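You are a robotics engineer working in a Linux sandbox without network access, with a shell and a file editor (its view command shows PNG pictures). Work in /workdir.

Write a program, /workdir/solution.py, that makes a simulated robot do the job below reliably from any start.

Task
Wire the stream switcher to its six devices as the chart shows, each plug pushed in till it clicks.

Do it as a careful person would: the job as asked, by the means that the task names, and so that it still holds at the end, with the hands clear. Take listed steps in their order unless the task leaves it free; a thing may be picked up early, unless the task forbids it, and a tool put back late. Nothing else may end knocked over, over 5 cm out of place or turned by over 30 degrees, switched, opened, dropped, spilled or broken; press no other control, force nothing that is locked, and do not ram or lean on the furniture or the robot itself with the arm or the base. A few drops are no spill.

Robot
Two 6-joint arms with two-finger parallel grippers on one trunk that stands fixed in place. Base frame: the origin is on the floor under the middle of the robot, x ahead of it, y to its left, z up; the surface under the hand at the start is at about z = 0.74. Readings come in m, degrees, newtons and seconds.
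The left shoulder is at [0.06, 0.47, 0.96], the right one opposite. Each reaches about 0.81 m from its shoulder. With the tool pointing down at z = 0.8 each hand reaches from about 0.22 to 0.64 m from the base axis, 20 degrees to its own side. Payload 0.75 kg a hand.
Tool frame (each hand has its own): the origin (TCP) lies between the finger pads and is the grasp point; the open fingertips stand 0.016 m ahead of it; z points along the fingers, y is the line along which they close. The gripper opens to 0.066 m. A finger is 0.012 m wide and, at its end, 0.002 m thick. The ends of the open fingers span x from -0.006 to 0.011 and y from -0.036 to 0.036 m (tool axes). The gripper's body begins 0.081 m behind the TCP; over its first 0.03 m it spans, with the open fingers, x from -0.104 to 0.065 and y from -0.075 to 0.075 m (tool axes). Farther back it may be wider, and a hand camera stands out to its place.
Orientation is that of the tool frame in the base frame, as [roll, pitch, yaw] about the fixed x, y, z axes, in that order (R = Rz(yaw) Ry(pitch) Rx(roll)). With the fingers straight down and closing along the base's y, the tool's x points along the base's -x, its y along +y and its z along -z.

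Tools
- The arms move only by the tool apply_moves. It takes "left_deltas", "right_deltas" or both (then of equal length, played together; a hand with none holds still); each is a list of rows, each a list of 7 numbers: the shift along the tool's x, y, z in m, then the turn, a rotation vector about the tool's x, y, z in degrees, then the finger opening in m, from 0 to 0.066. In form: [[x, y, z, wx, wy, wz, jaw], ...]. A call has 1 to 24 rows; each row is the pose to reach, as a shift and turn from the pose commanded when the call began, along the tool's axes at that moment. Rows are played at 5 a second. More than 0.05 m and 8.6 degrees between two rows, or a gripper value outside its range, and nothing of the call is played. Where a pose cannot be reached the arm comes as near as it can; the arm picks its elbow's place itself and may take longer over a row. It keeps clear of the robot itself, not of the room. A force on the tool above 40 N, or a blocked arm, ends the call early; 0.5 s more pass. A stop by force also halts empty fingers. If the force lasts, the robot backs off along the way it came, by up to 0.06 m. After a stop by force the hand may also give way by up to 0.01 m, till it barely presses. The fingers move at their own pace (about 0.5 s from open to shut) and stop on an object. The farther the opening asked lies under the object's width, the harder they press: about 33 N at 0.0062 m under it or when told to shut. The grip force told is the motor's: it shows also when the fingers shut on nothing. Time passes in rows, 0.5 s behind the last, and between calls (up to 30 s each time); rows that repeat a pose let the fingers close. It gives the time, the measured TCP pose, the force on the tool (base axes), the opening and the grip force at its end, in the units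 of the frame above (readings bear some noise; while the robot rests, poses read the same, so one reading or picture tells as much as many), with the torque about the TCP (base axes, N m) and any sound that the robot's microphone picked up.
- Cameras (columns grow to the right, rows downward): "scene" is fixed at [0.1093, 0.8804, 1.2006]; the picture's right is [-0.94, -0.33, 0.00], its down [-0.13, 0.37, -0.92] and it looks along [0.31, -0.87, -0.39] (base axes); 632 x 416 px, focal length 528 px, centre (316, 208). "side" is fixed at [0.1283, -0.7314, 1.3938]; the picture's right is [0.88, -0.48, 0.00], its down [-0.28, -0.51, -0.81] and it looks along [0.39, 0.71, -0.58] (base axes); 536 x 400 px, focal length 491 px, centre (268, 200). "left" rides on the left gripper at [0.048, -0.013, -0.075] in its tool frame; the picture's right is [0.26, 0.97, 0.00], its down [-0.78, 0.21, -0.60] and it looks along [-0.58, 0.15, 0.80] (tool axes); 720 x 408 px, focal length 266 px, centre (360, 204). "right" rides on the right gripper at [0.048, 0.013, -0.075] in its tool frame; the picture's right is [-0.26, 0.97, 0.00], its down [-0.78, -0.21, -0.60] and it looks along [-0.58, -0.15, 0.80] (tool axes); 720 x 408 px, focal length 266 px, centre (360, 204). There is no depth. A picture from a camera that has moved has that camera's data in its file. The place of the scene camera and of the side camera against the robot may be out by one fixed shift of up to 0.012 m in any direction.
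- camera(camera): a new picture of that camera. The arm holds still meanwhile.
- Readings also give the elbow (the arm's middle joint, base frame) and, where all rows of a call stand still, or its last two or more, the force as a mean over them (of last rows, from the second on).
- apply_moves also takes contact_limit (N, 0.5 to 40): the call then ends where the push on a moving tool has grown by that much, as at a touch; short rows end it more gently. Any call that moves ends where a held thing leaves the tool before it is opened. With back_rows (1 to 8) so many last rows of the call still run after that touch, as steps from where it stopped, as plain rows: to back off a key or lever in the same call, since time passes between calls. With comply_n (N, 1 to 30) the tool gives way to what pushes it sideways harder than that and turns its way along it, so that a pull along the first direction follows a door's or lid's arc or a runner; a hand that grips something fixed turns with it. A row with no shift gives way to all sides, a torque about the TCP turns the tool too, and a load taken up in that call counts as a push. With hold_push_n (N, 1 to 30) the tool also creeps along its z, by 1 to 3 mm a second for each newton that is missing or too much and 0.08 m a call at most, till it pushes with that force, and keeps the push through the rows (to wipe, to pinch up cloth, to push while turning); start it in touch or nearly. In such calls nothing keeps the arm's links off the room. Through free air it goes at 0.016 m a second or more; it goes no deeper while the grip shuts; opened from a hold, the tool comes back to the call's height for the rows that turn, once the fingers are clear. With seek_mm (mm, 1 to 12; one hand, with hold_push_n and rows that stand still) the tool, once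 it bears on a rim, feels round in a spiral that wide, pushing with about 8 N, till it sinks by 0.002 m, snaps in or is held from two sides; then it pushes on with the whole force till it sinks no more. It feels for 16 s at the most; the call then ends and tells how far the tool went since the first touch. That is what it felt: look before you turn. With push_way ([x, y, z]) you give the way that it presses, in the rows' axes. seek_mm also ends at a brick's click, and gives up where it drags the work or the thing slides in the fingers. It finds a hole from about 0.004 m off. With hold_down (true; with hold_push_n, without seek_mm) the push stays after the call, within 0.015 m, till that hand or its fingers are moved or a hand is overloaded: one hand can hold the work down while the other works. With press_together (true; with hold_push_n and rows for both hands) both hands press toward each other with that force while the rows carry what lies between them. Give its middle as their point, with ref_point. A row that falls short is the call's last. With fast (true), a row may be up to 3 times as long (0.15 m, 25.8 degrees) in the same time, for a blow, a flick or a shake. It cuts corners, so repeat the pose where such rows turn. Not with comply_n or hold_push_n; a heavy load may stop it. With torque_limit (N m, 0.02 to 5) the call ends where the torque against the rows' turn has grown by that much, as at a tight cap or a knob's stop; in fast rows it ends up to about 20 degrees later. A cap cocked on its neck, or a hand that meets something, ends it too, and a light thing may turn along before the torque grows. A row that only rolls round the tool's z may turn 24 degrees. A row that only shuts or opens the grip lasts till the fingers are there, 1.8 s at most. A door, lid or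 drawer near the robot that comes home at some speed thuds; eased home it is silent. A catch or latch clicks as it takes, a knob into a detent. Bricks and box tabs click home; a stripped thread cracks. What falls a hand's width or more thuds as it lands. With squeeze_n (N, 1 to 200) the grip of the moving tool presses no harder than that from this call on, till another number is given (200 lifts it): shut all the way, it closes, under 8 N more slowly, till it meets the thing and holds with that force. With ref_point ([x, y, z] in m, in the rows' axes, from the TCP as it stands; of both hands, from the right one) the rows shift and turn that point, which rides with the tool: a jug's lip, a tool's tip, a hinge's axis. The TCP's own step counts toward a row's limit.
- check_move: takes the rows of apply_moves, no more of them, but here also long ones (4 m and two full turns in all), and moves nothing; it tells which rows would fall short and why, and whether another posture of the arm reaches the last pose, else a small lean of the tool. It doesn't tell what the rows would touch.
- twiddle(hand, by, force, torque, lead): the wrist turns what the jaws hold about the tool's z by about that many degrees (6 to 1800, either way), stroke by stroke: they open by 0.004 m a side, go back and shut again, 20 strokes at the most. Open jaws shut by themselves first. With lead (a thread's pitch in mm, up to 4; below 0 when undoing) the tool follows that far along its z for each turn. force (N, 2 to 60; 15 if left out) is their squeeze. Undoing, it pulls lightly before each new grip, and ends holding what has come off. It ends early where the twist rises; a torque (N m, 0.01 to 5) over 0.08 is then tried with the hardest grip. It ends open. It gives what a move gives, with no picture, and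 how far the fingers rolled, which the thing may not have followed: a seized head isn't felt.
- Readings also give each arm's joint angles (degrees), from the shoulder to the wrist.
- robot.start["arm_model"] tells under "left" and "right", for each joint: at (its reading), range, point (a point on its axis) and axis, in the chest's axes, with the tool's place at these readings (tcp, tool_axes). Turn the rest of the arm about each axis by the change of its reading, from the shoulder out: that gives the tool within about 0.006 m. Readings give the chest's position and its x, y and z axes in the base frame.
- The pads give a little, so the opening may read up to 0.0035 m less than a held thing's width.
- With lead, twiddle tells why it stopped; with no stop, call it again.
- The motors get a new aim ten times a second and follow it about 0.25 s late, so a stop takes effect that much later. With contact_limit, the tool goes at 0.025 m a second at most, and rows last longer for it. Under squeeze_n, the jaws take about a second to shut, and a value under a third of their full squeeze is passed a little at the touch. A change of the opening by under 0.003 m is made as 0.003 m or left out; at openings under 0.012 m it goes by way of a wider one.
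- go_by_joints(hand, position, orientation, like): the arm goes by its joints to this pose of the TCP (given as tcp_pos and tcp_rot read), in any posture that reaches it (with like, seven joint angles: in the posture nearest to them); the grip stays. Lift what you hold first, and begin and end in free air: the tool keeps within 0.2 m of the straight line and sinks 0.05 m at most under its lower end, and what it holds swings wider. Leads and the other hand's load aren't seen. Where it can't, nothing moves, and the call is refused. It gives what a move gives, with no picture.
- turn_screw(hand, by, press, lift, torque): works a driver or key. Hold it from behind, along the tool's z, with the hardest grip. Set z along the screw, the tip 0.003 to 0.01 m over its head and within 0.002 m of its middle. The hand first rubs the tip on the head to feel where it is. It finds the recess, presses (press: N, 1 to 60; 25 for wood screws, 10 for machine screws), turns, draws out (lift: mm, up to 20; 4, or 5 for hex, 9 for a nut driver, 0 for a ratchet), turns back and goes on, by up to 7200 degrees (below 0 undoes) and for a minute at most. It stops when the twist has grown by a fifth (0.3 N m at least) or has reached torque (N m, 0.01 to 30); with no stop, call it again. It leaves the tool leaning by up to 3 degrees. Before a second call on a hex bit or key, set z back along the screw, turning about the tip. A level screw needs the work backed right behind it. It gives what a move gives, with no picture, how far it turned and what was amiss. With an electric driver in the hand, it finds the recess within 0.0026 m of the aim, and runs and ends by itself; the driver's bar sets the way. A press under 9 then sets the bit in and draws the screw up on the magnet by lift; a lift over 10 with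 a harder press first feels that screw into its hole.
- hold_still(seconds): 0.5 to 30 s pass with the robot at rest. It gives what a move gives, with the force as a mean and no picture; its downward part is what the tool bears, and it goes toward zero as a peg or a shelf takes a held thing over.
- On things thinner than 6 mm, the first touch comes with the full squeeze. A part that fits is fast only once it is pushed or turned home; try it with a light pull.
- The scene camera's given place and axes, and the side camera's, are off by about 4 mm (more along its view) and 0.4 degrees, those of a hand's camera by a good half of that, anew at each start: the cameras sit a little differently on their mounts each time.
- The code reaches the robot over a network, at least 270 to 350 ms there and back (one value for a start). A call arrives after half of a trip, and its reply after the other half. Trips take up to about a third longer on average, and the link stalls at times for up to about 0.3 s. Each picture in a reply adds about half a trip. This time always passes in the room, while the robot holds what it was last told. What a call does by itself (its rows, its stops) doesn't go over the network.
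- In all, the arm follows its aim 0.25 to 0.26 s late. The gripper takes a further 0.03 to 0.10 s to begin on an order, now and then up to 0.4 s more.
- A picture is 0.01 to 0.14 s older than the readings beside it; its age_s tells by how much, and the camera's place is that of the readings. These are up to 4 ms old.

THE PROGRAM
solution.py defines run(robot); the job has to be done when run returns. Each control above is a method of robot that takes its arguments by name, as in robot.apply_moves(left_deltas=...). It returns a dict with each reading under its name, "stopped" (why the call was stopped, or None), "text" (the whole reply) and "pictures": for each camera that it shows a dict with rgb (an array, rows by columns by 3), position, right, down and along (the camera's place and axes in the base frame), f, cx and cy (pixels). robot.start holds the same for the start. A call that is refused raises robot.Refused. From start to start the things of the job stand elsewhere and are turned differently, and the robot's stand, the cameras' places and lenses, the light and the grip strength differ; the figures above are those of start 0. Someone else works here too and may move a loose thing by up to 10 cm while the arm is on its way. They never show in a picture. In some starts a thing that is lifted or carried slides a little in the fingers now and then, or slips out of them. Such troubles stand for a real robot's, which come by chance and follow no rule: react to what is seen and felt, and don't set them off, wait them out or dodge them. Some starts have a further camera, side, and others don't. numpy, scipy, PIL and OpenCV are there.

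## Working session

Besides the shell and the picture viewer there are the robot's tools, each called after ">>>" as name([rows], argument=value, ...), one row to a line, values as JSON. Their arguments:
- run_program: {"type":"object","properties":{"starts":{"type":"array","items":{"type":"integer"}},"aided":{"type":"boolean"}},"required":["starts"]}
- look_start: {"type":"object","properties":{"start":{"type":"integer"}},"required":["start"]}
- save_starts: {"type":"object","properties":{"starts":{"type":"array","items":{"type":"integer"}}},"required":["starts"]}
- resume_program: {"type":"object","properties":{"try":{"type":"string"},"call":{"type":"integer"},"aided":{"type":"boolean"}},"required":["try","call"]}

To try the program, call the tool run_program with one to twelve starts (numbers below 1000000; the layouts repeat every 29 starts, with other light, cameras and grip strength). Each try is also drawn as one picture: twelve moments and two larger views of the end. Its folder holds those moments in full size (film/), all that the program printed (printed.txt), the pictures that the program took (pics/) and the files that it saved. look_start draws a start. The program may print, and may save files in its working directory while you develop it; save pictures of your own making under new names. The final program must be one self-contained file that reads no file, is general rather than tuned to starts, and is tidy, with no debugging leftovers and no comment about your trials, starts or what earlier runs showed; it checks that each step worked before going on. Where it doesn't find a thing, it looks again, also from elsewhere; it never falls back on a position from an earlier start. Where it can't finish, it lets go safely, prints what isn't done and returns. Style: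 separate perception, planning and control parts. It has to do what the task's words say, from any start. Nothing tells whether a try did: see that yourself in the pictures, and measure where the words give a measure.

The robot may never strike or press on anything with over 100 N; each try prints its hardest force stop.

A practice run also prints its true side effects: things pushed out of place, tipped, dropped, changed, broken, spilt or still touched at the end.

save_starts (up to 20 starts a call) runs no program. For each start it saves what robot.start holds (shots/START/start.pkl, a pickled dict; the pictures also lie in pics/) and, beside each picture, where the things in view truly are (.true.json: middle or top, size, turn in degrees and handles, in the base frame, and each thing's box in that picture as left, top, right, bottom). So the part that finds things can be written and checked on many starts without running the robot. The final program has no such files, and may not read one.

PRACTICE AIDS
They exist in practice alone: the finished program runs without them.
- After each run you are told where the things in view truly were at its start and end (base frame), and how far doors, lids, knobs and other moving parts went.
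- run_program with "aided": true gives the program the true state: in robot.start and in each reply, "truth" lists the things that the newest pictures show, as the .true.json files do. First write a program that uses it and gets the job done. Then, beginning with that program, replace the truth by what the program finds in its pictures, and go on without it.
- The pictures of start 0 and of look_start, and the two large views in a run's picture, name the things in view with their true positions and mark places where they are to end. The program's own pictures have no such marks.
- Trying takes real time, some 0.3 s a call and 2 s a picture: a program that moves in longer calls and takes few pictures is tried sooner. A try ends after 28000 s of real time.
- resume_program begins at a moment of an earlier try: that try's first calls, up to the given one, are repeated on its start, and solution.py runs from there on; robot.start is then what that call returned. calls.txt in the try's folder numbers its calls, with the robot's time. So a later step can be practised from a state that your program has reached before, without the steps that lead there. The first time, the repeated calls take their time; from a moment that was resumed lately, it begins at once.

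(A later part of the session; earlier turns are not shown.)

```bash
cd /workdir; cat src/p5*.py
```

```text
# ---------------------------------------------------------------- perception: plugs
# A plug's state is its shift and turn about the middle of its body, and the blur (pixels) by
# which it looks thicker than it is. Its pose is in the base frame or, while held, in the tool's.

MIDDLE = frame((-17 * MM, 0, 0))
UNITS = np.array([MM, MM, MM, DEG, DEG, DEG, 1])
GUESSED = UNITS * [8, 8, 2.5, 4, 5, 15, 0.3]
LYING_FLAT = UNITS * [5, 5, 0.6, 1, 1.2, 8, 0.3]
ROLLED = UNITS * [5, 5, 1.5, 10, 5, 8, 0.3]
NEW_VIEW = UNITS * [2, 2, 0.8, 1, 1, 3, 0.3]
GRASPED_FLAT = UNITS * [3, 0.6, 0.4, 1.2, 0.8, 1.5, 0.3]
GRASPED = UNITS * [3, 0.6, 1.5, 1.2, 4, 1.5, 0.3]
IN_SOCKET = UNITS * [4, 1, 0.5, 1, 1, 2, 0.3]
ASKEW_IN_SOCKET = UNITS * [4, 4, 0.5, 8, 3, 6, 0.3]
STEADY = UNITS * [0.12, 0.15, 0.12, 0.4, 0.4, 0.4, 0.3]
PUSHED_BACK = UNITS * [3, 0.1, 0.05, 0.1, 0.1, 0.1, 0.3]
TIPPED = UNITS * [0.4, 0.15, 0.4, 0.4, 8, 0.4, 0.3]
SLID = UNITS * [4, 0.3, 3, 1, 5, 1, 0.2]

# share: how much of its outline a picture bears out; seen: how much is in view; engaged: its tip is in a socket.
Plug = namedtuple("Plug", "colour pose doubt blur share seen engaged", defaults=(np.zeros((7, 7)), 0, 0, 0, False))


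def middle_of(plug):
    return (plug.pose @ MIDDLE)[:3, 3]


def tip_of(plug):
    return plug.pose @ frame((tip_length(plug.colour), 0, 0))


def shifted(plug, pose):
    """A plug carried over into another frame."""
    return plug._replace(pose=pose @ plug.pose)


def lying(colour, x, y, heading):
    return Plug(colour, level((x, y, TABLE + CHART[colour].body[2] * MM / 2), heading))


def flattened(plug):
    return lying(plug.colour, *plug.pose[:2, 3], heading_of(plug.pose))


def seated(plug):
    """A plug set level at the height of the sockets."""
    return Plug(plug.colour, level((*plug.pose[:2, 3], SOCKET_HEIGHT), heading_of(plug.pose)), engaged=True)


def rolled(plug, roll):
    """A plug that rests on one of its long edges."""
    pose = flattened(plug).pose @ frame(turn=(roll, 0, 0))
    return Plug(plug.colour, raised(pose, TABLE - place(pose, plug_pieces(plug.colour)[0])[:, 2].min()))


def reversed_plug(plug):
    return Plug(plug.colour, flattened(plug).pose @ MIDDLE @ level((0, 0, 0), np.pi) @ inverse(MIDDLE))


def is_sunk(plug):
    """Whether a pose would put a plug into the table."""
    return place(plug.pose, plug_pieces(plug.colour)[0])[:, 2].min() < TABLE - 2.5 * MM


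def squared(plug):
    """A plug in the tool's frame, set square between the pads."""
    (x, _, z), axis = middle_of(plug), plug.pose[:3, 0]
    pose = frame((x, 0, z)) @ inverse(leaning(np.arctan2(axis[2], -axis[0]))) @ inverse(MIDDLE)
    return Plug(plug.colour, pose, engaged=plug.engaged)


def plug_edges(sight, tone, hidden, plug, pose, reach):
    body, boot, tip = plug_pieces(plug.colour)
    neck, beyond = sight.outline(boot, pose, 2.5), hidden | sight.cover([body], pose, 2)
    sides = neck[0][:, 0] > boot[:, 0].min() + MM
    edges = [sight.edges(tone, sight.outline(body, pose, 2.5), hidden | sight.cover([boot], pose, 2), reach),
             sight.edges(tone, [part[sides] for part in neck], beyond, reach)]
    if tip_length(plug.colour) > 0.02 and not plug.engaged:
        point = sight.outline(tip, pose, 1)
        end = point[0][:, 0] > tip_length(plug.colour) - 2 * MM
        edges.append(sight.edges(sight.grey, [part[end] for part in point], beyond, min(reach, 5), 0))
    return join(edges)


def fit_plug(sight, camera, plug, drift, reaches=(8, 5, 3, 2), pitch=0.0):
    """Refine a plug that may have drifted by so much; it is given in the same frame as the camera."""
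    tone, hidden = sight.tone(plug.colour), sight.hidden | sight.other_leads(plug.colour)
    seen_from = inverse(camera) @ plug.pose @ MIDDLE
    per_pixel = length(seen_from[:3, 3]) / sight.focal / (np.array(CHART[plug.colour].body) * MM / 2)

    def poses_of(state):
        return [seen_from @ twist(state) @ np.diag([*(1 + state[6] * per_pixel), 1]) @ inverse(MIDDLE)]

    prior = Estimate(np.r_[np.zeros(6), plug.blur], plug.doubt + np.diag(drift ** 2))
    (state, doubt), [(good, expected)] = fit_edges(
        sight, prior, poses_of, lambda poses, reach: [plug_edges(sight, tone, hidden, plug, poses[0], reach)],
        reaches, prior.value + [0, 0, 0, 0, pitch, 0, 0])
    pose = seen_from @ twist(state) @ inverse(MIDDLE)
    pixels = sight.outline(plug_pieces(plug.colour)[0], pose)[1]
    seen = sight.shows(pixels, hidden).sum() / max(len(pixels), 1)
    return Plug(plug.colour, camera @ pose, doubt, state[6], good / max(expected, 1), seen, plug.engaged)


def preferred(likely, others, margin):
    """The best of the likely fits, unless another one is better by a margin."""
    best = max(likely, key=merit)
    return max([best] + [other for other in others if merit(other) > merit(best) + margin], key=merit)


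def fit_resting(sight, camera, plug):
    """A plug seen again from nearer; on the table it most likely lies flat."""
    plug = plug._replace(blur=0)
    fits = [fit_plug(sight, camera, plug, NEW_VIEW), fit_plug(sight, camera, plug, GUESSED, (16, 10, 6, 3, 2))]
    if plug.engaged:
        return preferred(fits[:1], fits[1:], 0.1)
    flat = [fit_plug(sight, camera, flattened(plug), LYING_FLAT, reaches)
            for reaches in ((7, 4, 3, 2), (14, 9, 5, 3, 2))]
    best = preferred(flat, [fit for fit in fits if not is_sunk(fit)], 0.08)
    _, width, height = CHART[plug.colour].body
    rolls = () if best.share > 0.88 else (0, 30, -30) if width == height else (0, 30, -30, 60, -60, 90)
    fits = [fit_plug(sight, camera, rolled(plug, roll * DEG), ROLLED, (10, 6, 4, 3, 2)) for roll in rolls]
    return preferred([best], [fit for fit in fits if not is_sunk(fit)], 0.12)


def fit_grasped(sight, mount, tool, plug):
    """A plug just taken, in the tool's frame; it may have lain flat or with one end up."""
    reaches, seen = (10, 6, 4, 3, 2), squared(shifted(plug, inverse(tool)))
    fits = [fit_plug(sight, mount, seen, GRASPED, reaches, pitch * DEG) for pitch in (0, 6, -6)]
    if middle_of(plug)[2] - middle_of(flattened(plug))[2] > 2 * MM or abs(plug.pose[2, 0]) > 4 * DEG:
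        return preferred(fits[:1], fits[1:], 0.05)
    seen = squared(shifted(flattened(plug), inverse(tool)))
    flat = [fit_plug(sight, mount, seen, GRASPED_FLAT, reaches[first:]) for first in (0, 2)]
    return preferred(flat, [fit for fit in fits if not is_sunk(shifted(fit, tool))], 0.12)


def is_slip(mount, first, second):
    """Whether a held plug can have moved so, and visibly; along the camera's view, little can be seen."""
    ends = [(0, 0, 0), (-BODY * MM, 0, 0)]
    before, after = (place(plug.pose, ends) - mount[:3, 3] for plug in (first, second))
    across = (length(np.cross(after, before)) / length(before)).max()
    return 0.6 * MM < across < 5.5 * MM and length(untwist(inverse(first.pose) @ second.pose)[3:]) < 10 * DEG


def fit_held(sight, mount, grasped):
    """The held plug as it was grasped, unless the picture shows that it has slid; also tells whether it has."""
    grasped = grasped._replace(doubt=np.zeros((7, 7)))
    steady = fit_plug(sight, mount, grasped, STEADY * (0.1 if grasped.engaged else 1) ** (UNITS < 1), (4, 3, 2))
    if steady.share > 0.85:
        return steady, False
    tipped = [(TIPPED, (7, 4, 3, 2), pitch) for pitch in (0, 6, -6)]
    if grasped.engaged:
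        trials = [([(PUSHED_BACK, (7, 4, 3, 2), 0)], 0.17), (tipped, 0.35)]
    else:
        trials = [(tipped, 0.17), ([(SLID, (7, 4, 3, 2), 0), (SLID, (20, 13, 8, 4, 3, 2), 0)], 0.17)]
    best = steady
    for trial, margin in trials:
        fits = [fit_plug(sight, mount, grasped, drift, reaches, pitch * DEG) for drift, reaches, pitch in trial]
        best = preferred([best], [fit for fit in fits if fit.share > 0.75 and is_slip(mount, grasped, fit)], margin)
    return best, best is not steady


def is_reversed(survey, sight, plug):
    """Whether a plug fits better the other way round, with its cord where its tip was thought to be."""
    if merit(fit_plug(sight, survey.camera(sight), reversed_plug(plug), LYING_FLAT)) < merit(plug) + 0.04:
        return False
    cords = Plan(survey, sight, Plan.FLAT).likeness(plug.colour)
    return taken(cords, plug, np.arange(12, 24) * MM, np.arange(-5, 6) * MM).max(0).mean() > 0.5


def lies_over(sight, mount, plug):
    """Whether another lead lies on a held plug between the fingers or before them; glare looks like a white one."""
    _, width, height = CHART[plug.colour].body
    top = np.vstack([section((width - 2, 0), x) for x in (-1, -18)]) + [0, 0, height * MM / 2]
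    top, rear = (sight.cover([face], inverse(mount) @ plug.pose, 0) > sight.hidden
                 for face in (top, section((width - 4, height - 4), -BODY)))
    coloured = cv2.erode(sight.other_leads(plug.colour), disc(7))
    pale = (sight.likeness("white") > 0.5) & (plug.colour != "white")
    return coloured[top].sum() > 20 or min(pale[top].sum(), pale[rear].sum()) > 40


def seat_of(survey, sight, box, colour):
    """The plug in a socket as a picture shows it, or None; and whether the socket is seen to be open."""
    camera, socket = survey.camera(sight), survey.socket(box, colour)
    guesses = [Plug(colour, socket @ frame((-gap, 0, 0)), engaged=True)
               for gap in np.arange(0, tip_length(colour), 4 * MM)]
    plug = preferred([fit_plug(sight, camera, guess, IN_SOCKET, (5, 3, 2)) for guess in guesses],
                     [fit_plug(sight, camera, guess, ASKEW_IN_SOCKET, (14, 8, 5, 3, 2)) for guess in guesses], 0.12)
    pose = inverse(camera) @ socket
    hole = sight.edges(sight.grey, sight.outline(section(CHART[colour].socket, -0.3), pose, 1.5), sight.hidden, 2, -1)
    found = plug.share > 0.7 and plug.seen > 0.5
    return plug if found else None, not found and sight.agreement(hole, pose) > max(0.75 * hole.expected, 5)


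def refind_by_plug(survey, sight, box, colour):
    """Look for a box that has been pulled away by the plug that sticks in it; tells whether it was found."""
    camera, fingers = survey.camera(sight), sight.hidden
    plan = Plan(survey, sight, (SOCKET_HEIGHT, SOCKET_HEIGHT), beyond=0.03)
    for _, guess in plan.plug_guesses(colour, plan.likeness(colour)):
        plug = fit_plug(sight, camera, seated(guess), LYING_FLAT)
        moves = survey.moves_to(box, colour, *plug.pose[:2, 3], (heading_of(plug.pose), survey.part(box)[2]))
        sight.hidden = fingers | sight.other_leads(None) | sight.cover(plug_pieces(colour), inverse(camera) @ plug.pose, 4)
        found = plug.share > 0.75 and survey.follow(sight, box, moves, (3 * MM, 3 * MM, 6 * DEG), 0.85)
        sight.hidden = fingers
        if found:
            return True
    return False


class Plan:
    """The table in one picture, as seen from straight above; rows run along x, columns along y."""

    CELL = 1.5 * MM
    CORNER = np.array([0.14, -0.72])
    SHAPE = (320, 960)
    # The plan's height at the boxes and away from them: for leads that lie loose, and for plugged-in ones.
    FLAT, HANGING = (TABLE + 8 * MM, TABLE + 8 * MM), (SOCKET_HEIGHT, TABLE + 8 * MM)

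    def __init__(self, survey, sight, heights, beyond=0.0):
        """The plan ends at the fronts of the boxes, or so far beyond them."""
        cells = self.CORNER + np.moveaxis(np.indices(self.SHAPE), 0, -1) * self.CELL
        before = survey.fronts(cells[0, :, 1]) + beyond - cells[..., 0]
        points = place(inverse(survey.camera(sight)), np.dstack([cells, np.interp(before, (0.05, 0.13), heights)]))
        self.sight, self.pixels = sight, sight.project(points)
        self.shown = sight.shows(self.pixels, sight.hidden) & (points[..., 2] > 0.03)
        self.seen = self.shown & (length(points) < 0.42) & (before > 0)

    @classmethod
    def cells(cls, points):
        """Columns and rows of points on the table."""
        return ((points[..., :2] - cls.CORNER) / cls.CELL)[..., ::-1] + 0.5

    def likeness(self, colour):
        likeness = sample(self.sight.likeness(colour), self.pixels) * self.seen
        if colour not in HUES:
            grey = sample(self.sight.grey, self.pixels)
            bare = np.float32(likeness > 0.7)
            filled = np.where(bare, grey, cv2.blur(grey * bare, (31, 31)) / (cv2.blur(bare, (31, 31)) + 1e-6))
            ground = cv2.medianBlur(np.uint8(np.clip(filled, 0, 255)), 41)
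            likeness *= np.clip((grey / (ground + 5.0) - 1.08) / 0.17, 0, 1)
        return likeness

    def plug_guesses(self, colour, likeness):
        """Scores and plugs for the thick patches of a colour that have a cord at one end only."""
        size = CHART[colour].body
        thick = cv2.morphologyEx(likeness, cv2.MORPH_OPEN, disc(5))
        along, across = np.meshgrid(np.arange(-size[0] - 24, 14, 1.5), np.arange(-19.5, 20, 1.5))
        body = (along > -size[0]) & (along < 0) & (abs(across) < size[1] / 2)
        cord = (along < -size[0] - 3) & (abs(across) < 3)
        clear = ((abs(across) > size[1] / 2 + 4) & (abs(across) < size[1] / 2 + 9) & (along < 0)
                 | (along > 5) & (abs(across) < size[1] / 2))
        headings = np.arange(-18, 18) * 10 * DEG
        ways = np.c_[np.cos(headings), np.sin(headings)][:, None]
        sides = ways[..., ::-1] * [-1, 1]
        parts = [(image, MM * (ways * along[part, None] + sides * across[part, None]), weight)
                 for image, part, weight in ((thick, body, 1), (likeness, cord, 0.5), (likeness, clear, -1))]
        patches, guesses = cv2.blur(thick, (7, 7)), []
        while patches.max() > 0.35 and len(guesses) < 6:
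            row, column = np.unravel_index(patches.argmax(), self.SHAPE)
            cv2.circle(patches, (int(column), int(row)), 9, 0, -1)
            trials = []
            for ahead, aside in product(range(3, size[0], 3), (-3, 0, 3)):
                fronts = self.CORNER + self.CELL * np.array([row, column]) + MM * (ahead * ways + aside * sides)
                score = sum(weight * sample(image, self.cells(fronts + offsets)).mean(1)
                            for image, offsets, weight in parts)
                trials.append((score.max(), *fronts[score.argmax(), 0], headings[score.argmax()]))
            guesses.append(max(trials))
        return [(score, lying(colour, *spot)) for score, *spot in guesses if score > 0.4]

    def shows_way(self, plug, likeness):
        """Whether a plug's cord is seen, or else that none leaves its front: a metal tip looks like a cord's start."""
        cord = taken(likeness, plug, np.arange(-BODY - 30, -BODY - 12) * MM, np.arange(-12, 13) * MM)
        return cord.sum() > 25 or taken(np.float32(self.shown), plug, np.arange(12, 25) * MM, [0]).mean() > 0.5


def taken(plan, plug, along, across):
    """What a plan holds on a grid in a plug's frame."""
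    grid = np.dstack([*np.meshgrid(along, across), np.zeros((len(across), len(along)))])
    return sample(plan, Plan.cells(place(flattened(plug).pose, grid)))


class Table:
    """What lies on the table: the loose plugs of each lead and the cords."""

    def __init__(self, survey):
        self.survey = survey
        self.loose = {colour: [] for colour in CHART}
        self.cords = {colour: np.zeros(Plan.SHAPE, np.float32) for colour in CHART}
        self.last_seen = {colour: np.array([0.42, 0.0]) for colour in CHART}
        self.fresh, self.seen = [], np.zeros(Plan.SHAPE, bool)

    def doubt_all(self):
        """Note that anything may have moved since it was seen."""
        self.fresh, self.seen = [], np.zeros(Plan.SHAPE, bool)

    def plugs(self):
        return sum(self.loose.values(), [])

    def open_sockets(self, colour):
        """The boxes that still want a plug of this lead, from left to right."""
        boxes = [box for box in ("switcher", CHART[colour].device)
                 if box in self.survey.known and (box, colour) not in self.survey.filled]
        return sorted(boxes, key=lambda box: -self.survey.socket(box, colour)[1, 3])

    def wanted(self, colour):
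        """How many plugs of a lead are in no socket."""
        return 2 - sum(lead == colour for _, lead in self.survey.filled)

    def misses(self, colour):
        return len(self.loose[colour]) < self.wanted(colour)

    def is_fresh(self, plug):
        return any(plug is other for other in self.fresh)

    def forget(self, plug):
        self.last_seen[plug.colour] = middle_of(plug)[:2]
        self.loose[plug.colour] = [other for other in self.loose[plug.colour] if other is not plug]

    def turn_round(self, plug):
        """Note that a close look has shown a plug to lie the other way round."""
        self.forget(plug)
        self.fresh.append(reversed_plug(plug)._replace(share=1, seen=1))
        self.loose[plug.colour].append(self.fresh[-1])

    def middle(self, colour):
        """Where (y) a lead's loose plugs lie."""
        return np.mean([middle_of(plug)[1] for plug in self.loose[colour]])

    def update(self, sight):
        """Take in a picture from above."""
        camera, fingers = self.survey.camera(sight), sight.hidden

        def cover(plugs, parts=slice(None)):
            pieces = [place(plug.pose, piece) for plug in plugs for piece in plug_pieces(plug.colour)[parts]]
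            return sight.cover(pieces, inverse(camera), 3)

        sight.hidden = fingers | self.survey.filled_mask(sight)
        flat, hanging = (Plan(self.survey, sight, heights) for heights in (Plan.FLAT, Plan.HANGING))
        sight.hidden, tips, self.seen = fingers, np.zeros_like(fingers), self.seen | flat.seen
        for colour in (*HUES, "white"):
            wanted = self.wanted(colour)
            plan = flat if wanted else hanging
            likeness = plan.likeness(colour)
            found = find_plugs(sight, camera, plan, colour, likeness)[:wanted] if wanted else []
            self.merge(colour, found, plan, wanted)
            tips |= cover(found, slice(2, 3))
            explained = cover(found) | tips * (colour == "white")
            self.cords[colour][plan.seen] = (likeness * (1 - sample(explained, plan.pixels)))[plan.seen]

    def merge(self, colour, found, plan, wanted):
        """Put newly found plugs in the place of those that the picture should have shown."""
        kept = []
        for old in self.loose[colour]:
            twin = next((new for new in found if length(middle_of(new) - middle_of(old)) < 0.015), None)
            outline = plan.cells(place(old.pose, plug_pieces(colour)[0]))[None]
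            if twin is None and (self.is_fresh(old) or sample(np.float32(plan.seen), outline).mean() < 0.9):
                kept.append(old)
            elif twin is None:
                self.last_seen[colour] = middle_of(old)[:2]
            elif self.is_fresh(old) and merit(old) > merit(twin):
                found = [old if new is twin else new for new in found]
        self.fresh += found
        self.loose[colour] = sorted(found + kept, key=lambda plug: -merit(plug) - 0.2 * self.is_fresh(plug))[:wanted]

    def obstacles(self, plug, own_cord=True):
        """Plan of the cords and of all plugs but one; those in sockets stand high and count as wider."""
        obstacles = np.max([cords for colour, cords in self.cords.items() if own_cord or colour != plug.colour], 0)
        pieces = [place(other.pose, piece) for other in self.plugs() if other is not plug
                  for piece in plug_pieces(other.colour)]
        for box, colour in self.survey.filled:
            outline = np.vstack([section((CHART[colour].body[1] + 12, 0), x) for x in (0, -BODY - 4)])
            pieces.append(place(self.survey.socket(box, colour), np.vstack([outline, section((12, 0), -BODY - 3 * BOOT)])))
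        for piece in pieces:
            cv2.fillConvexPoly(obstacles, cv2.convexHull(np.int32(Plan.cells(piece))), 1.5)
        return obstacles


def merit(plug):
    return plug.share * (0.5 + 0.5 * plug.seen)


def find_plugs(sight, camera, plan, colour, likeness):
    """The plugs of one colour that lie on the table in a picture, the surest first."""
    fits = [(score, fit_plug(sight, camera, guess, GUESSED)) for score, guess in plan.plug_guesses(colour, likeness)]
    plugs = []
    for score, plug in sorted(fits, key=lambda fit: -fit[0] - merit(fit[1])):
        if (plug.share > 0.6 and plug.seen > 0.55 and score + merit(plug) > 1.35 and plan.shows_way(plug, likeness)
                and all(length(middle_of(plug) - middle_of(other)) > 0.012 for other in plugs)):
            plugs.append(plug)
    return plugs


# ---------------------------------------------------------------- perception: cords
# A cord is a list of knots. A knot's place is a plug-like frame on the cord that heads for the plug
# from whose front its distance is counted.

Knot = namedtuple("Knot", "distance place")
KNOT_PITCH = 10 * MM


def trace_cord(table, plug):
    """Follow a plug's cord over its whole length, on the best guess where it is hidden."""
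    own = table.cords[plug.colour] * table.seen
    others = np.max([cords for colour, cords in table.cords.items() if colour != plug.colour], 0)
    hidden = np.maximum(cv2.dilate(others, disc(3)), ~table.seen)
    worth = np.maximum(2 * cv2.GaussianBlur(own, (0, 0), 1) - 0.8, 0.9 * hidden - 0.8)
    turns, asides = np.arange(-32, 33, 8) * DEG, np.arange(-12, 13, 2) * MM
    starts = place(flattened(plug).pose, [(-(BODY + BOOT - 1) * MM, aside, 0) for aside in asides])
    paths = np.c_[starts[:, :2], np.full(len(starts), heading_of(plug.pose))][:, None]
    scores = -(asides / (12 * MM if plug.engaged else 3 * MM)) ** 2
    for _ in range(round(CORD * MM / KNOT_PITCH)):
        ends, bends = np.repeat(paths[:, -1], len(turns), 0), np.tile(turns, len(paths))
        ends[:, 2] += bends
        steps = -KNOT_PITCH * np.c_[np.cos(ends[:, 2]), np.sin(ends[:, 2])]
        along = ends[:, None, :2] + steps[:, None] * [[1 / 3], [2 / 3], [1]]
        ends[:, :2] += steps
        scores = np.repeat(scores, len(turns)) + sample(worth, Plan.cells(along)).mean(1) - 1.5 * bends ** 2
        best = np.argsort(-scores)
        _, distinct = np.unique(np.round(ends[best] / (2.5 * MM, 2.5 * MM, 16 * DEG)), axis=0, return_index=True)
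        best = best[np.sort(distinct)[:400]]
        paths, scores = np.hstack([paths[best // len(turns)], ends[best, None]]), scores[best]
    return [Knot((BODY + BOOT - 1) * MM + k * KNOT_PITCH, lying(plug.colour, *end)) for k, end in enumerate(paths[0])]


def far_end(cord):
    """The plug at the other end of a cord, and the cord as it runs from there."""
    whole, about = (2 * (BODY + BOOT) + CORD) * MM, level((0, 0, 0), np.pi)
    cord = [Knot(whole - distance, Plug(here.colour, here.pose @ about)) for distance, here in reversed(cord)]
    return Plug(cord[0].place.colour, cord[0].place.pose @ frame((cord[0].distance, 0, 0))), cord


def cord_likeness(cords, here):
    """How clearly a plan shows a cord at a place, with nothing of its colour beside it."""
    profile = taken(cords, here, np.arange(-8, 9, 2) * MM, np.array([-1.5, 0, 1.5, -7, 7]) * MM).mean(1)
    return profile[:3].mean() - profile[3:].mean()


def cords_near(plan, here):
    """Places on a lead's cord round a place where it was seen before, the likeliest first."""
    cords, found = plan.likeness(here.colour), []
    for along in np.arange(-12, 13, 6) * MM:
        options = [(Plug(here.colour, here.pose @ level((along, aside, 0), turn)), 12 * abs(aside) + 0.15 * abs(turn))
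                   for aside, turn in product(np.arange(-20, 21) * MM, np.arange(-40, 41, 10) * DEG)]
        found.append(max(((cord_likeness(cords, option) - cost - 10 * abs(along), option) for option, cost in options),
                         key=lambda entry: entry[0]))
    return [option for score, option in sorted(found, key=lambda entry: -entry[0]) if score > 0.25]


def underpasses(cords, others):
    """The places (x) at which plans show one lead to end on both sides of another."""
    count, labels, sizes, _ = cv2.connectedComponentsWithStats(np.uint8(cords > 0.5))
    distances = [Plan.CELL * cv2.distanceTransform(np.uint8(labels != label), cv2.DIST_L2, 3)
                 for label in range(1, count) if sizes[label, cv2.CC_STAT_AREA] > 30]
    places = []
    for first, second in combinations(distances, 2):
        gap = (first + second).min()
        bridge = (first + second < gap + MM) & (np.minimum(first, second) > gap / 4)
        if gap < 0.018 and bridge.any() and others[bridge].mean() > 0.4:
            places.append(Plan.CORNER[0] + Plan.CELL * np.nonzero(bridge)[0].mean())
    return places


def hook_in(plan, colours):
    """Two leads if each is seen to pass once under the other, first the one that is on top nearer the plugs."""
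    first, second = (plan.likeness(colour) for colour in colours)
    places = underpasses(first, second), underpasses(second, first)
    if len(places[0]) == len(places[1]) == 1 and abs(places[0][0] - places[1][0]) > 0.02:
        return colours if places[0] < places[1] else colours[::-1]
    return None
```

```bash
cd /workdir; cat src/p6*.py
```

```text
# ---------------------------------------------------------------- planning: grips

Grip = namedtuple("Grip", "hand lean back")

PINCH = MM * np.array([3.5, 0, 11])
FINGER_END = MM * np.array([8.4, 0, 16.5])
HAND_BODY = np.array(list(product(np.linspace(-0.104, 0.065, 8), (-0.075, 0, 0.075), (-0.081,))))
FINGER_FRONTS = MM * np.array([(x, side * y, z) for x, y, z in ((-2.5, 15, 17), (-11, 23, -3), (-20, 30, -23))
                               for side in (1, -1)])
LEANS = np.arange(10, 47, 3) * DEG
BEST_LEAN = 31 * DEG
# Distances from a plug's front at which it can be held, with what each costs.
BACKS = {18 * MM: 0, 24 * MM: 0.7, 12 * MM: 1, 28 * MM: 2}
GRIPS = [Grip(*grip) for grip in product(HANDS, LEANS, BACKS)]
CORD_GRIPS = [Grip(hand, lean * DEG, 0) for hand, lean in product(HANDS, (25, 10, 0, 40))]
CARRY_HEIGHT = TABLE + 55 * MM
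PLUG_ROOM = 27 * MM


def tool_at(x, y, z, lean=0.0, heading=0.0):
    return level((x, y, z), heading) @ leaning(lean)


def grip_pose(colour, grip):
    """The tool in the frame of a plug that it holds, with its fingers ending just over the plug's underside."""
    turn = leaning(grip.lean)
    height = -CHART[colour].body[2] * MM / 2 + 1.5 * MM - place(turn, FINGER_END)[2]
    return frame((-grip.back - place(turn, PINCH)[0], 0, height)) @ turn


def hover_pose(pose, distance):
    return pose @ frame((0, 0, -distance))


def reach_margin(survey, hand, pose):
    """How far the joints are from their limits and the wrist from turning over; below 0 if out of reach."""
    chain = survey.chains[hand]
    joints, miss = survey.joints_for(hand, pose, chain.posture(pose))
    if miss > 0.5 * MM or abs(joints[5]) > 155 * DEG:
        return -1.0
    return min(chain.slack(joints), joints[4] - 10 * DEG, joints[3] + 110 * DEG, 55 * DEG - joints[3])


def within_reach(survey, hand, start, goal, margin=0.0):
    """The last pose in reach on the way from one pose to another."""
    poses = reversed(between(start, goal, 0.008))
    return next((pose for pose in poses if reach_margin(survey, hand, pose) > margin), start)


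def is_clear(survey, pose):
    """Whether the hand stays over the table, the plugged-in leads and the boxes, and its fingers before the boxes."""
    body, fingers = place(pose, HAND_BODY), place(pose, FINGER_FRONTS)
    behind = body[:, 0] - survey.fronts(body[:, 1])
    heights = np.select([behind > 0.025, behind > -0.008, behind > -0.06], [0.13, 0.058, 0.035], 0.015)
    return (body[:, 2] > TABLE + heights).all() and (fingers[:, 0] < survey.fronts(fingers[:, 1]) - 2 * MM).all()


def pose_cost(survey, hand, pose):
    margin = reach_margin(survey, hand, pose) if is_clear(survey, pose) else -1
    return np.inf if margin < 0 else 3 * max(0, 1 - margin / (6 * DEG)) ** 2


def grip_cost(grip):
    return BACKS.get(grip.back, 0) + ((grip.lean - BEST_LEAN) / (14 * DEG)) ** 2


def pick_cost(survey, plug, grip):
    pose = flattened(plug).pose @ grip_pose(plug.colour, grip)
    cost = pose_cost(survey, grip.hand, pose)
    return cost if np.isinf(cost) else max(cost, pose_cost(survey, grip.hand, hover_pose(pose, 0.05)))


def taking_pose(survey, grip, plug):
    """The pose at which the fingers meet a plug: level or, if it rests askew, as far askew as the hand can follow."""
    if plug.engaged:
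        return seated(plug).pose
    flat, hold = flattened(plug), grip_pose(plug.colour, grip)
    rise = middle_of(plug)[2] - middle_of(flat)[2]
    pose = raised(flat.pose, rise * (rise > 2 * MM))
    tilt = untwist(inverse(pose) @ plug.pose)[3:5]
    if length(tilt) > 6 * DEG and plug.share > 0.85:
        ends = FINGER_END + np.outer((1, -1), (0, body_width(plug.colour) / 2 + 5 * MM, 0))
        for share in (1, 0.8, 0.6, 0.4, 0.2):
            askew = pose @ MIDDLE @ frame(turn=np.r_[share * tilt, 0]) @ inverse(MIDDLE)
            askew = raised(askew, max(0, TABLE + MM - place(askew @ hold, ends)[:, 2].min()))
            if pose_cost(survey, grip.hand, askew @ hold) < 2:
                return askew
    return pose


def finite(costs):
    return {key: cost for key, cost in costs.items() if np.isfinite(cost)}


def plugging_costs(survey, box, colour):
    """The grips with which a plug can be pushed home in a box that may yet slide back, with their costs."""
    costs = {}
    for grip in GRIPS:
        home, before, behind = (survey.socket(box, colour) @ frame((x, 0, 0)) @ grip_pose(colour, grip)
                                for x in (0, -0.05, 0.015))
        cost = pose_cost(survey, grip.hand, home)
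        if np.isfinite(cost):
            costs[grip] = (cost + grip_cost(grip) + pose_cost(survey, grip.hand, before)
                           + 2 * np.clip(1 - reach_margin(survey, grip.hand, behind) / (3 * DEG), 0, 3))
    return finite(costs)


def finger_room(obstacles, others, plug, back, width):
    """The cost of what lies in the fingers' way or would be shut in between them, and the best gap to leave."""
    along = np.arange(-12, 7) * MM - back
    shut_in = taken(others, plug, along[4:-2], np.arange(MM - width / 2, width / 2, MM)).sum() / 9
    options = []
    for gap, cost in ((7 * MM, 0), (4 * MM, 0.3), (2 * MM, 1)):
        strip = width / 2 + np.arange(1.5 * MM, gap + 3.5 * MM, MM)
        options.append((cost + shut_in + taken(obstacles, plug, along, np.r_[strip, -strip]).sum() / 12, gap))
    return min(options)


def crowding(obstacles, plug):
    """The cost of laying a plug down where other things lie."""
    along = np.arange(-(BODY + BOOT) * MM, tip_length(plug.colour), 2 * MM)
    return 30 * taken(obstacles, plug, along, np.arange(-24, 25, 2) * MM).mean()


def pull_distance(obstacles, plug, back):
    """How far a plug has to be drawn back to come out from under the cords that cross it."""
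    along = np.arange(-back, tip_length(plug.colour), MM)
    crossed = taken(obstacles, plug, along, np.arange(-3, 4) * MM).mean(0) > 0.4
    return along[-1] - along[crossed][0] + 5 * MM if crossed.sum() > 2 else 0.0


def view_pose(survey, hand, x, y, height, lean=0.0, heading=0.0):
    """A pose for looking or, if it is out of reach, the nearest one on the way to it."""
    easy = tool_at(0.36, SIDE[hand] * max(0.27, SIDE[hand] * y), TABLE + height)
    return within_reach(survey, hand, easy, tool_at(x, y, TABLE + height, lean, heading), 2 * DEG)


def view_over(survey, hand, x, y, height=0.17, lean=0.0):
    """A pose from which the hand's camera looks down on a place."""
    x = np.clip(x - 0.05, 0.26, survey.part("switcher")[0] - 0.12 + 0.14 * lean)
    return view_pose(survey, hand, x, y, height, lean)


# ---------------------------------------------------------------- planning: where the leads go

# A plug is taken with a grip, with a gap beside it, drawn back by a pull and brought to a box or a spot.
# With a grip for cords, plug and spot stand for the pinched place on a cord and for where it is dragged.
Step = namedtuple("Step", "plug grip gap pull box spot")


def cord_path(survey, colour):
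    """Points (x, y) along which a lead will lie once both its plugs are in."""
    sockets = [survey.socket(box, colour) for box in ("switcher", CHART[colour].device)]
    first, second = (place(socket, np.outer(np.linspace(0, -BODY - BOOT, 6), (MM, 0, 0)))[:, :2] for socket in sockets)
    chord, share = second[-1] - first[-1], np.linspace(0, 1, 50)[:, None]
    depth = np.sqrt(3 / 16 * max((CORD * MM) ** 2 - chord @ chord, 0))
    return np.vstack([first, first[-1] + share * chord - 4 * share * (1 - share) * [depth, 0], second])


def is_within(path, plug):
    return path[:, 1].min() < middle_of(plug)[1] < path[:, 1].max()


def is_endangered(path, plug, margin=0.0):
    """Whether a lead that comes to lie along a path would cover a plug or sweep over it."""
    points = place(plug.pose, np.outer(np.linspace(-BODY * MM, tip_length(plug.colour), 6), (1, 0, 0)))[:, :2]
    if length(points[:, None] - path).min() < body_width(plug.colour) / 2 + 0.014 + margin:
        return True
    bow = path[6:-6][np.argsort(path[6:-6, 1])]
    return is_within(path, plug) and points[0, 0] < np.interp(points[0, 1], bow[:, 1], bow[:, 0])


def must_cross(path, other):
    inside = [path[:, 1].min() < y < path[:, 1].max() for y in other[[0, -1], 1]]
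    return inside[0] != inside[1]


def clearings(table, path, colour):
    """A lead's plugs that should go aside before another lead is laid along a path, each with a stretch (y) to go to.

    Unless the two leads must cross, both plugs belong on one side of the path, or the leads get hooked.
    """
    plugs = table.loose[colour]
    ys = np.array([middle_of(plug)[1] for plug in plugs])
    if len(plugs) < 2 or must_cross(path, cord_path(table.survey, colour)):
        return [(plug, (y - 0.084, y + 0.084)) for plug, y in zip(plugs, ys) if is_endangered(path, plug)]
    border = min(path[[0, -1], 1], key=lambda y: abs(y - ys.mean()))
    side = np.sign(ys.mean() - border)
    (near, near_plug), (far, far_plug) = sorted(zip(side * (ys - border), plugs), key=lambda entry: entry[0])
    moves = []
    if near < 0 or is_endangered(path, near_plug):
        moves.append((near_plug, border + side * np.array([0.034, max(0.046, far - 0.022)])))
    if moves and far < 0.08 or is_endangered(path, far_plug):
        moves.insert(0, (far_plug, border + side * np.array([max(0.085, far - 0.06), max(0.11, far + 0.06)])))
    return moves


def lead_order(table, colours):
    """The order of some leads in which the fewest plugs have to go aside or get behind cords, least of all taut ones."""
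    harm = {}
    for first, later in permutations(colours, 2):
        path = cord_path(table.survey, first)
        tautness = np.ptp(path[:, 1]) / (CORD * MM)
        aside = sum(1 + 15 * abs(np.clip(middle_of(plug)[1], *sorted(stretch)) - middle_of(plug)[1])
                    for plug, stretch in clearings(table, path, later))
        behind = sum(is_within(path, plug) for plug in table.loose[later]) * (0.2 + 4 * tautness ** 4)
        harm[first, later] = aside + behind + 10 * (table.wanted(later) < table.wanted(first))
    return min(permutations(colours), key=lambda order: sum(harm[pair] for pair in combinations(order, 2)))


def moves_of(table, colour):
    """A lead's loose plugs with their boxes, in the best order: short ways first, and none past the other plug."""
    plugs = sorted(table.loose[colour], key=lambda plug: -middle_of(plug)[1])

    def cost(move):
        start, end = middle_of(move[0])[1], table.survey.socket(move[1], colour)[1, 3]
        return abs(end - start) + any((middle_of(plug)[1] - start) * (end - middle_of(plug)[1]) > 0 for plug in plugs)

    boxes = table.open_sockets(colour)
    return sorted((zip if len(plugs) == len(boxes) else product)(plugs, boxes), key=cost)


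class Handling:
    """Works out how one loose plug can be taken, and where it can be laid down."""

    def __init__(self, table, plug, history=()):
        """The history lists the grips used on this lead so far, each with what came of it."""
        self.table, self.survey, self.plug = table, table.survey, plug
        self.recent = [outcome for _, outcome in history[-2:]]
        self.slant = (0, 0, 50, -50)[sum(outcome == "dragged" for _, outcome in history) % 4] * DEG
        self.others, obstacles = table.obstacles(plug, own_cord=False), table.obstacles(plug)
        self.rooms = {back: finger_room(obstacles, self.others, plug, back, body_width(plug.colour)) for back in BACKS}
        failed = [grip for grip, outcome in history if outcome in ("missed", "failed")]
        self.picks = finite({grip: pick_cost(self.survey, plug, grip) + self.rooms[grip.back][0]
                             + sum(0.9 for old in failed if old.back == grip.back and abs(old.lean - grip.lean) < 4 * DEG)
                             for grip in GRIPS})

    def step(self, grip, box=None, spot=None):
        pull = pull_distance(self.others, self.plug, grip.back)
        return Step(self.plug, grip, self.rooms[grip.back][1], pull, box, spot)

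    def drag(self, cord, dearest=np.inf):
        """The step that draws the plug into the open by its cord, unless it costs more than so much."""
        pinches, seen = [], self.table.cords[self.plug.colour] * self.table.seen
        for distance, here in cord:
            room, gap = finger_room(self.others, self.others, here, 0, CORD_WIDTH * MM)
            cost = room + 15 * (distance - 0.04) + max(0, abs(heading_of(here.pose)) - 1)
            if cost < dearest and distance < 0.22 and cord_likeness(seen, here) > 0.3:
                pinches += [(cost + pick_cost(self.survey, here, grip) + grip_cost(grip) / 8, distance, here, grip, gap)
                            for grip in CORD_GRIPS]
        for cost, distance, here, grip, gap in sorted(pinches, key=lambda pinch: pinch[0])[:20]:
            spot = self.drag_end(here, distance, grip) if cost < dearest else None
            if spot:
                return Step(here, grip, gap, 0, None, spot)
        return None

    def drag_end(self, here, distance, grip):
        """Where a pinched cord is best drawn to, so that its plug trails into a free place."""
        colour, heading, ends = here.colour, heading_of(here.pose), []
        fixed = [place(self.survey.socket(*socket), (-(BODY + BOOT) * MM, 0, 0))
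                 for socket in self.survey.filled if socket[1] == colour]
        for way, pull in product(np.arange(-90, 91, 15) * DEG, (0.045, 0.07, 0.095, 0.13)):
            x, y, _ = end = place(level(here.pose[:3, 3], way), (-pull, 0, 0))
            span = (self.plug.pose[:3, 3] - end)[:2]
            trailing = lying(colour, *end[:2] + distance * span / length(span), np.arctan2(span[1], span[0]))
            if (length(span) > distance + 0.025 and x > 0.265 and trailing.pose[0, 3] > self.survey.fronts(y) - 0.18
                    and all(length(end - point) + distance < 0.39 for point in fixed)):
                bends = abs(way - self.slant) + abs(way - heading) / 2
                spot = lying(colour, x, y, heading + np.clip(way / 2 - heading, -70 * DEG, 70 * DEG))
                ends.append((crowding(self.others, trailing) + bends + 10 * pull, spot))
        ends.sort(key=lambda end: end[0])
        return next((spot for _, spot in ends if pick_cost(self.survey, spot, grip) < 3), None)

    def swing(self, cord):
        """The step that turns a plug toward the boxes by a pinch just behind it, for which the hand may face either way."""
        options, heading = [], heading_of(self.plug.pose)
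        for (distance, here), about, grip in product(cord[1:3], (0, np.pi), CORD_GRIPS):
            room, gap = finger_room(self.others, self.others, here, 0, CORD_WIDTH * MM)
            x, y = here.pose[:2, 3]
            front = self.survey.fronts(y) - distance
            way = [lying(here.colour, x + share * (np.clip(x, front - 0.14, front - 0.09) - x), y,
                         heading_of(here.pose) + about - share * heading) for share in np.linspace(0, 1, 7)]
            cost = room + grip.lean + max(pick_cost(self.survey, pinch, grip) for pinch in way)
            options.append((cost, Step(way[0], grip, gap, 0, None, way[-1])))
        cost, step = min(options, key=lambda option: option[0])
        return step if np.isfinite(cost) else None

    def to_socket(self, box):
        """The next step toward a socket: into the open, to a spot where a better grip takes over, or straight there."""
        pushes = plugging_costs(self.survey, box, self.plug.colour)
        easiest = min(self.picks.values(), default=np.inf)
        cord = trace_cord(self.table, self.plug)
        if not self.picks:
            return self.drag(cord) or self.swing(cord)
        drag = self.recent != ["dragged"] * 2 and self.drag(cord, easiest - 4 + 8 * (self.recent == ["missed"] * 2))
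        if drag:
            return drag
        direct = {grip: self.picks[grip] + pushes[grip] for grip in self.picks if grip in pushes}
        grip = min(direct, key=direct.get, default=None)
        if pushes and (grip is None or direct[grip] > easiest + min(pushes.values()) + 4 and "laid" not in self.recent):
            return self.relay(box, sorted(pushes, key=pushes.get)[:2]) or grip and self.step(grip, box)
        return grip and self.step(grip, box)

    def relay(self, box, takers):
        """The step to a spot from which one of some grips can take the plug on, even if its cord turns it."""
        side, ends = SIDE[takers[0].hand], [middle_of(self.plug)[1], self.survey.socket(box, self.plug.colour)[1, 3]]
        stretch = min(*ends, 0.03 * side) - 0.05, max(*ends, 0.03 * side) + 0.05
        spots = [(cost + abs(heading), spot) for heading in (0, 20 * DEG * side)
                 for cost, spot in free_spots(self.table, self.plug, stretch, (0.05, 0.07, 0.09, 0.11, 0.13), heading)
                 if length(middle_of(spot) - middle_of(self.plug)) > 0.02]
        least = min(cost for cost, _ in spots)
        return (self.to_spot([spot for spot in spots if spot[0] < least + 4], takers, 30 * DEG)
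                or self.to_spot(spots, takers, 10 * DEG))

    def aside(self, stretch, paths=()):
        """The step to a spot within a stretch that is safe from the first of some paths, and if possible from all."""
        y = middle_of(self.plug)[1]
        others = np.array([middle_of(other)[1] for other in self.table.plugs() if other is not self.plug])
        spots = [(cost + sum(is_endangered(path, spot) for path in paths)
                  + 1.5 * ((others - y) * (spot.pose[1, 3] - others) > 0).sum(), spot)
                 for cost, spot in free_spots(self.table, self.plug, stretch, (0.015, 0.03, 0.045, 0.06))
                 if not (paths and is_endangered(paths[0], spot, 5 * MM))]
        return self.to_spot([spot for spot in spots if spot[0] < 4],
                            [Grip(hand, lean * DEG, 18 * MM) for hand, lean in product(HANDS, (31, 40))])

    def to_spot(self, spots, takers, turn=0.0):
        """The step to the cheapest of some spots at which one of some grips can take the plug, turned by so much."""
        firsts = sorted(self.picks, key=lambda grip: self.picks[grip] + grip_cost(grip) / 2)
        firsts = [grip for k, grip in enumerate(firsts) if all(grip[:2] != other[:2] for other in firsts[:k])]
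        for _, spot in sorted(spots, key=lambda entry: entry[0]):
            if any(self.can_take(spot, grip, turn) for grip in takers):
                for grip in firsts:
                    if pick_cost(self.survey, spot, grip) < 2:
                        return self.step(grip, spot=spot)
        return None

    def can_take(self, spot, grip, turn):
        side, (x, y) = SIDE[grip.hand], spot.pose[:2, 3]
        return all(pick_cost(self.survey, lying(spot.colour, x, y - 0.015 * side, heading_of(spot.pose) + by), grip) < 1.5
                   for by in {turn, -turn})


def free_spots(table, plug, stretch, distances, heading=0.0):
    """Spots within a stretch (y), with the tip some distances before the boxes, each with its cost.

    It is dear to go past the lead's other plug, as that twists its loop, which then catches on other cords.
    """
    obstacles, start, spots = table.obstacles(plug, own_cord=False), middle_of(plug)[1], []
    twins = [middle_of(twin)[1] for twin in table.loose[plug.colour] if twin is not plug]
    for y, distance in product(np.linspace(*stretch, 2 + int(np.ptp(stretch) / 0.012)), distances):
        front = table.survey.fronts(y + np.array([-0.03, 0, 0.03])).min()
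        spot = lying(plug.colour, front - tip_length(plug.colour) - distance, y, heading)
        cost = crowding(obstacles, spot) + 5 * abs(y - start) + 8 * abs(distance - np.median(distances))
        spots.append((cost + sum(6 for twin in twins if np.sign(twin - start) * (twin - y) < 0.015), spot))
    return spots


def hop(table, row, way):
    """The step that brings the second of four plugs in a row between the last two, or that makes room for this."""
    _, hopper, hurdle, last = (way * middle_of(plug)[1] for plug in row)
    if last - hurdle > 2 * PLUG_ROOM:
        plug, stretch = row[1], (hurdle + PLUG_ROOM, last - PLUG_ROOM)
    elif last - hopper > 3 * PLUG_ROOM + 0.01:
        plug, stretch = row[2], (hopper + PLUG_ROOM, last - 2 * PLUG_ROOM - 0.01)
    else:
        plug, stretch = row[1], (last - 4.5 * PLUG_ROOM, last - 4 * PLUG_ROOM)
    return Handling(table, plug).aside(way * np.array(stretch))
```

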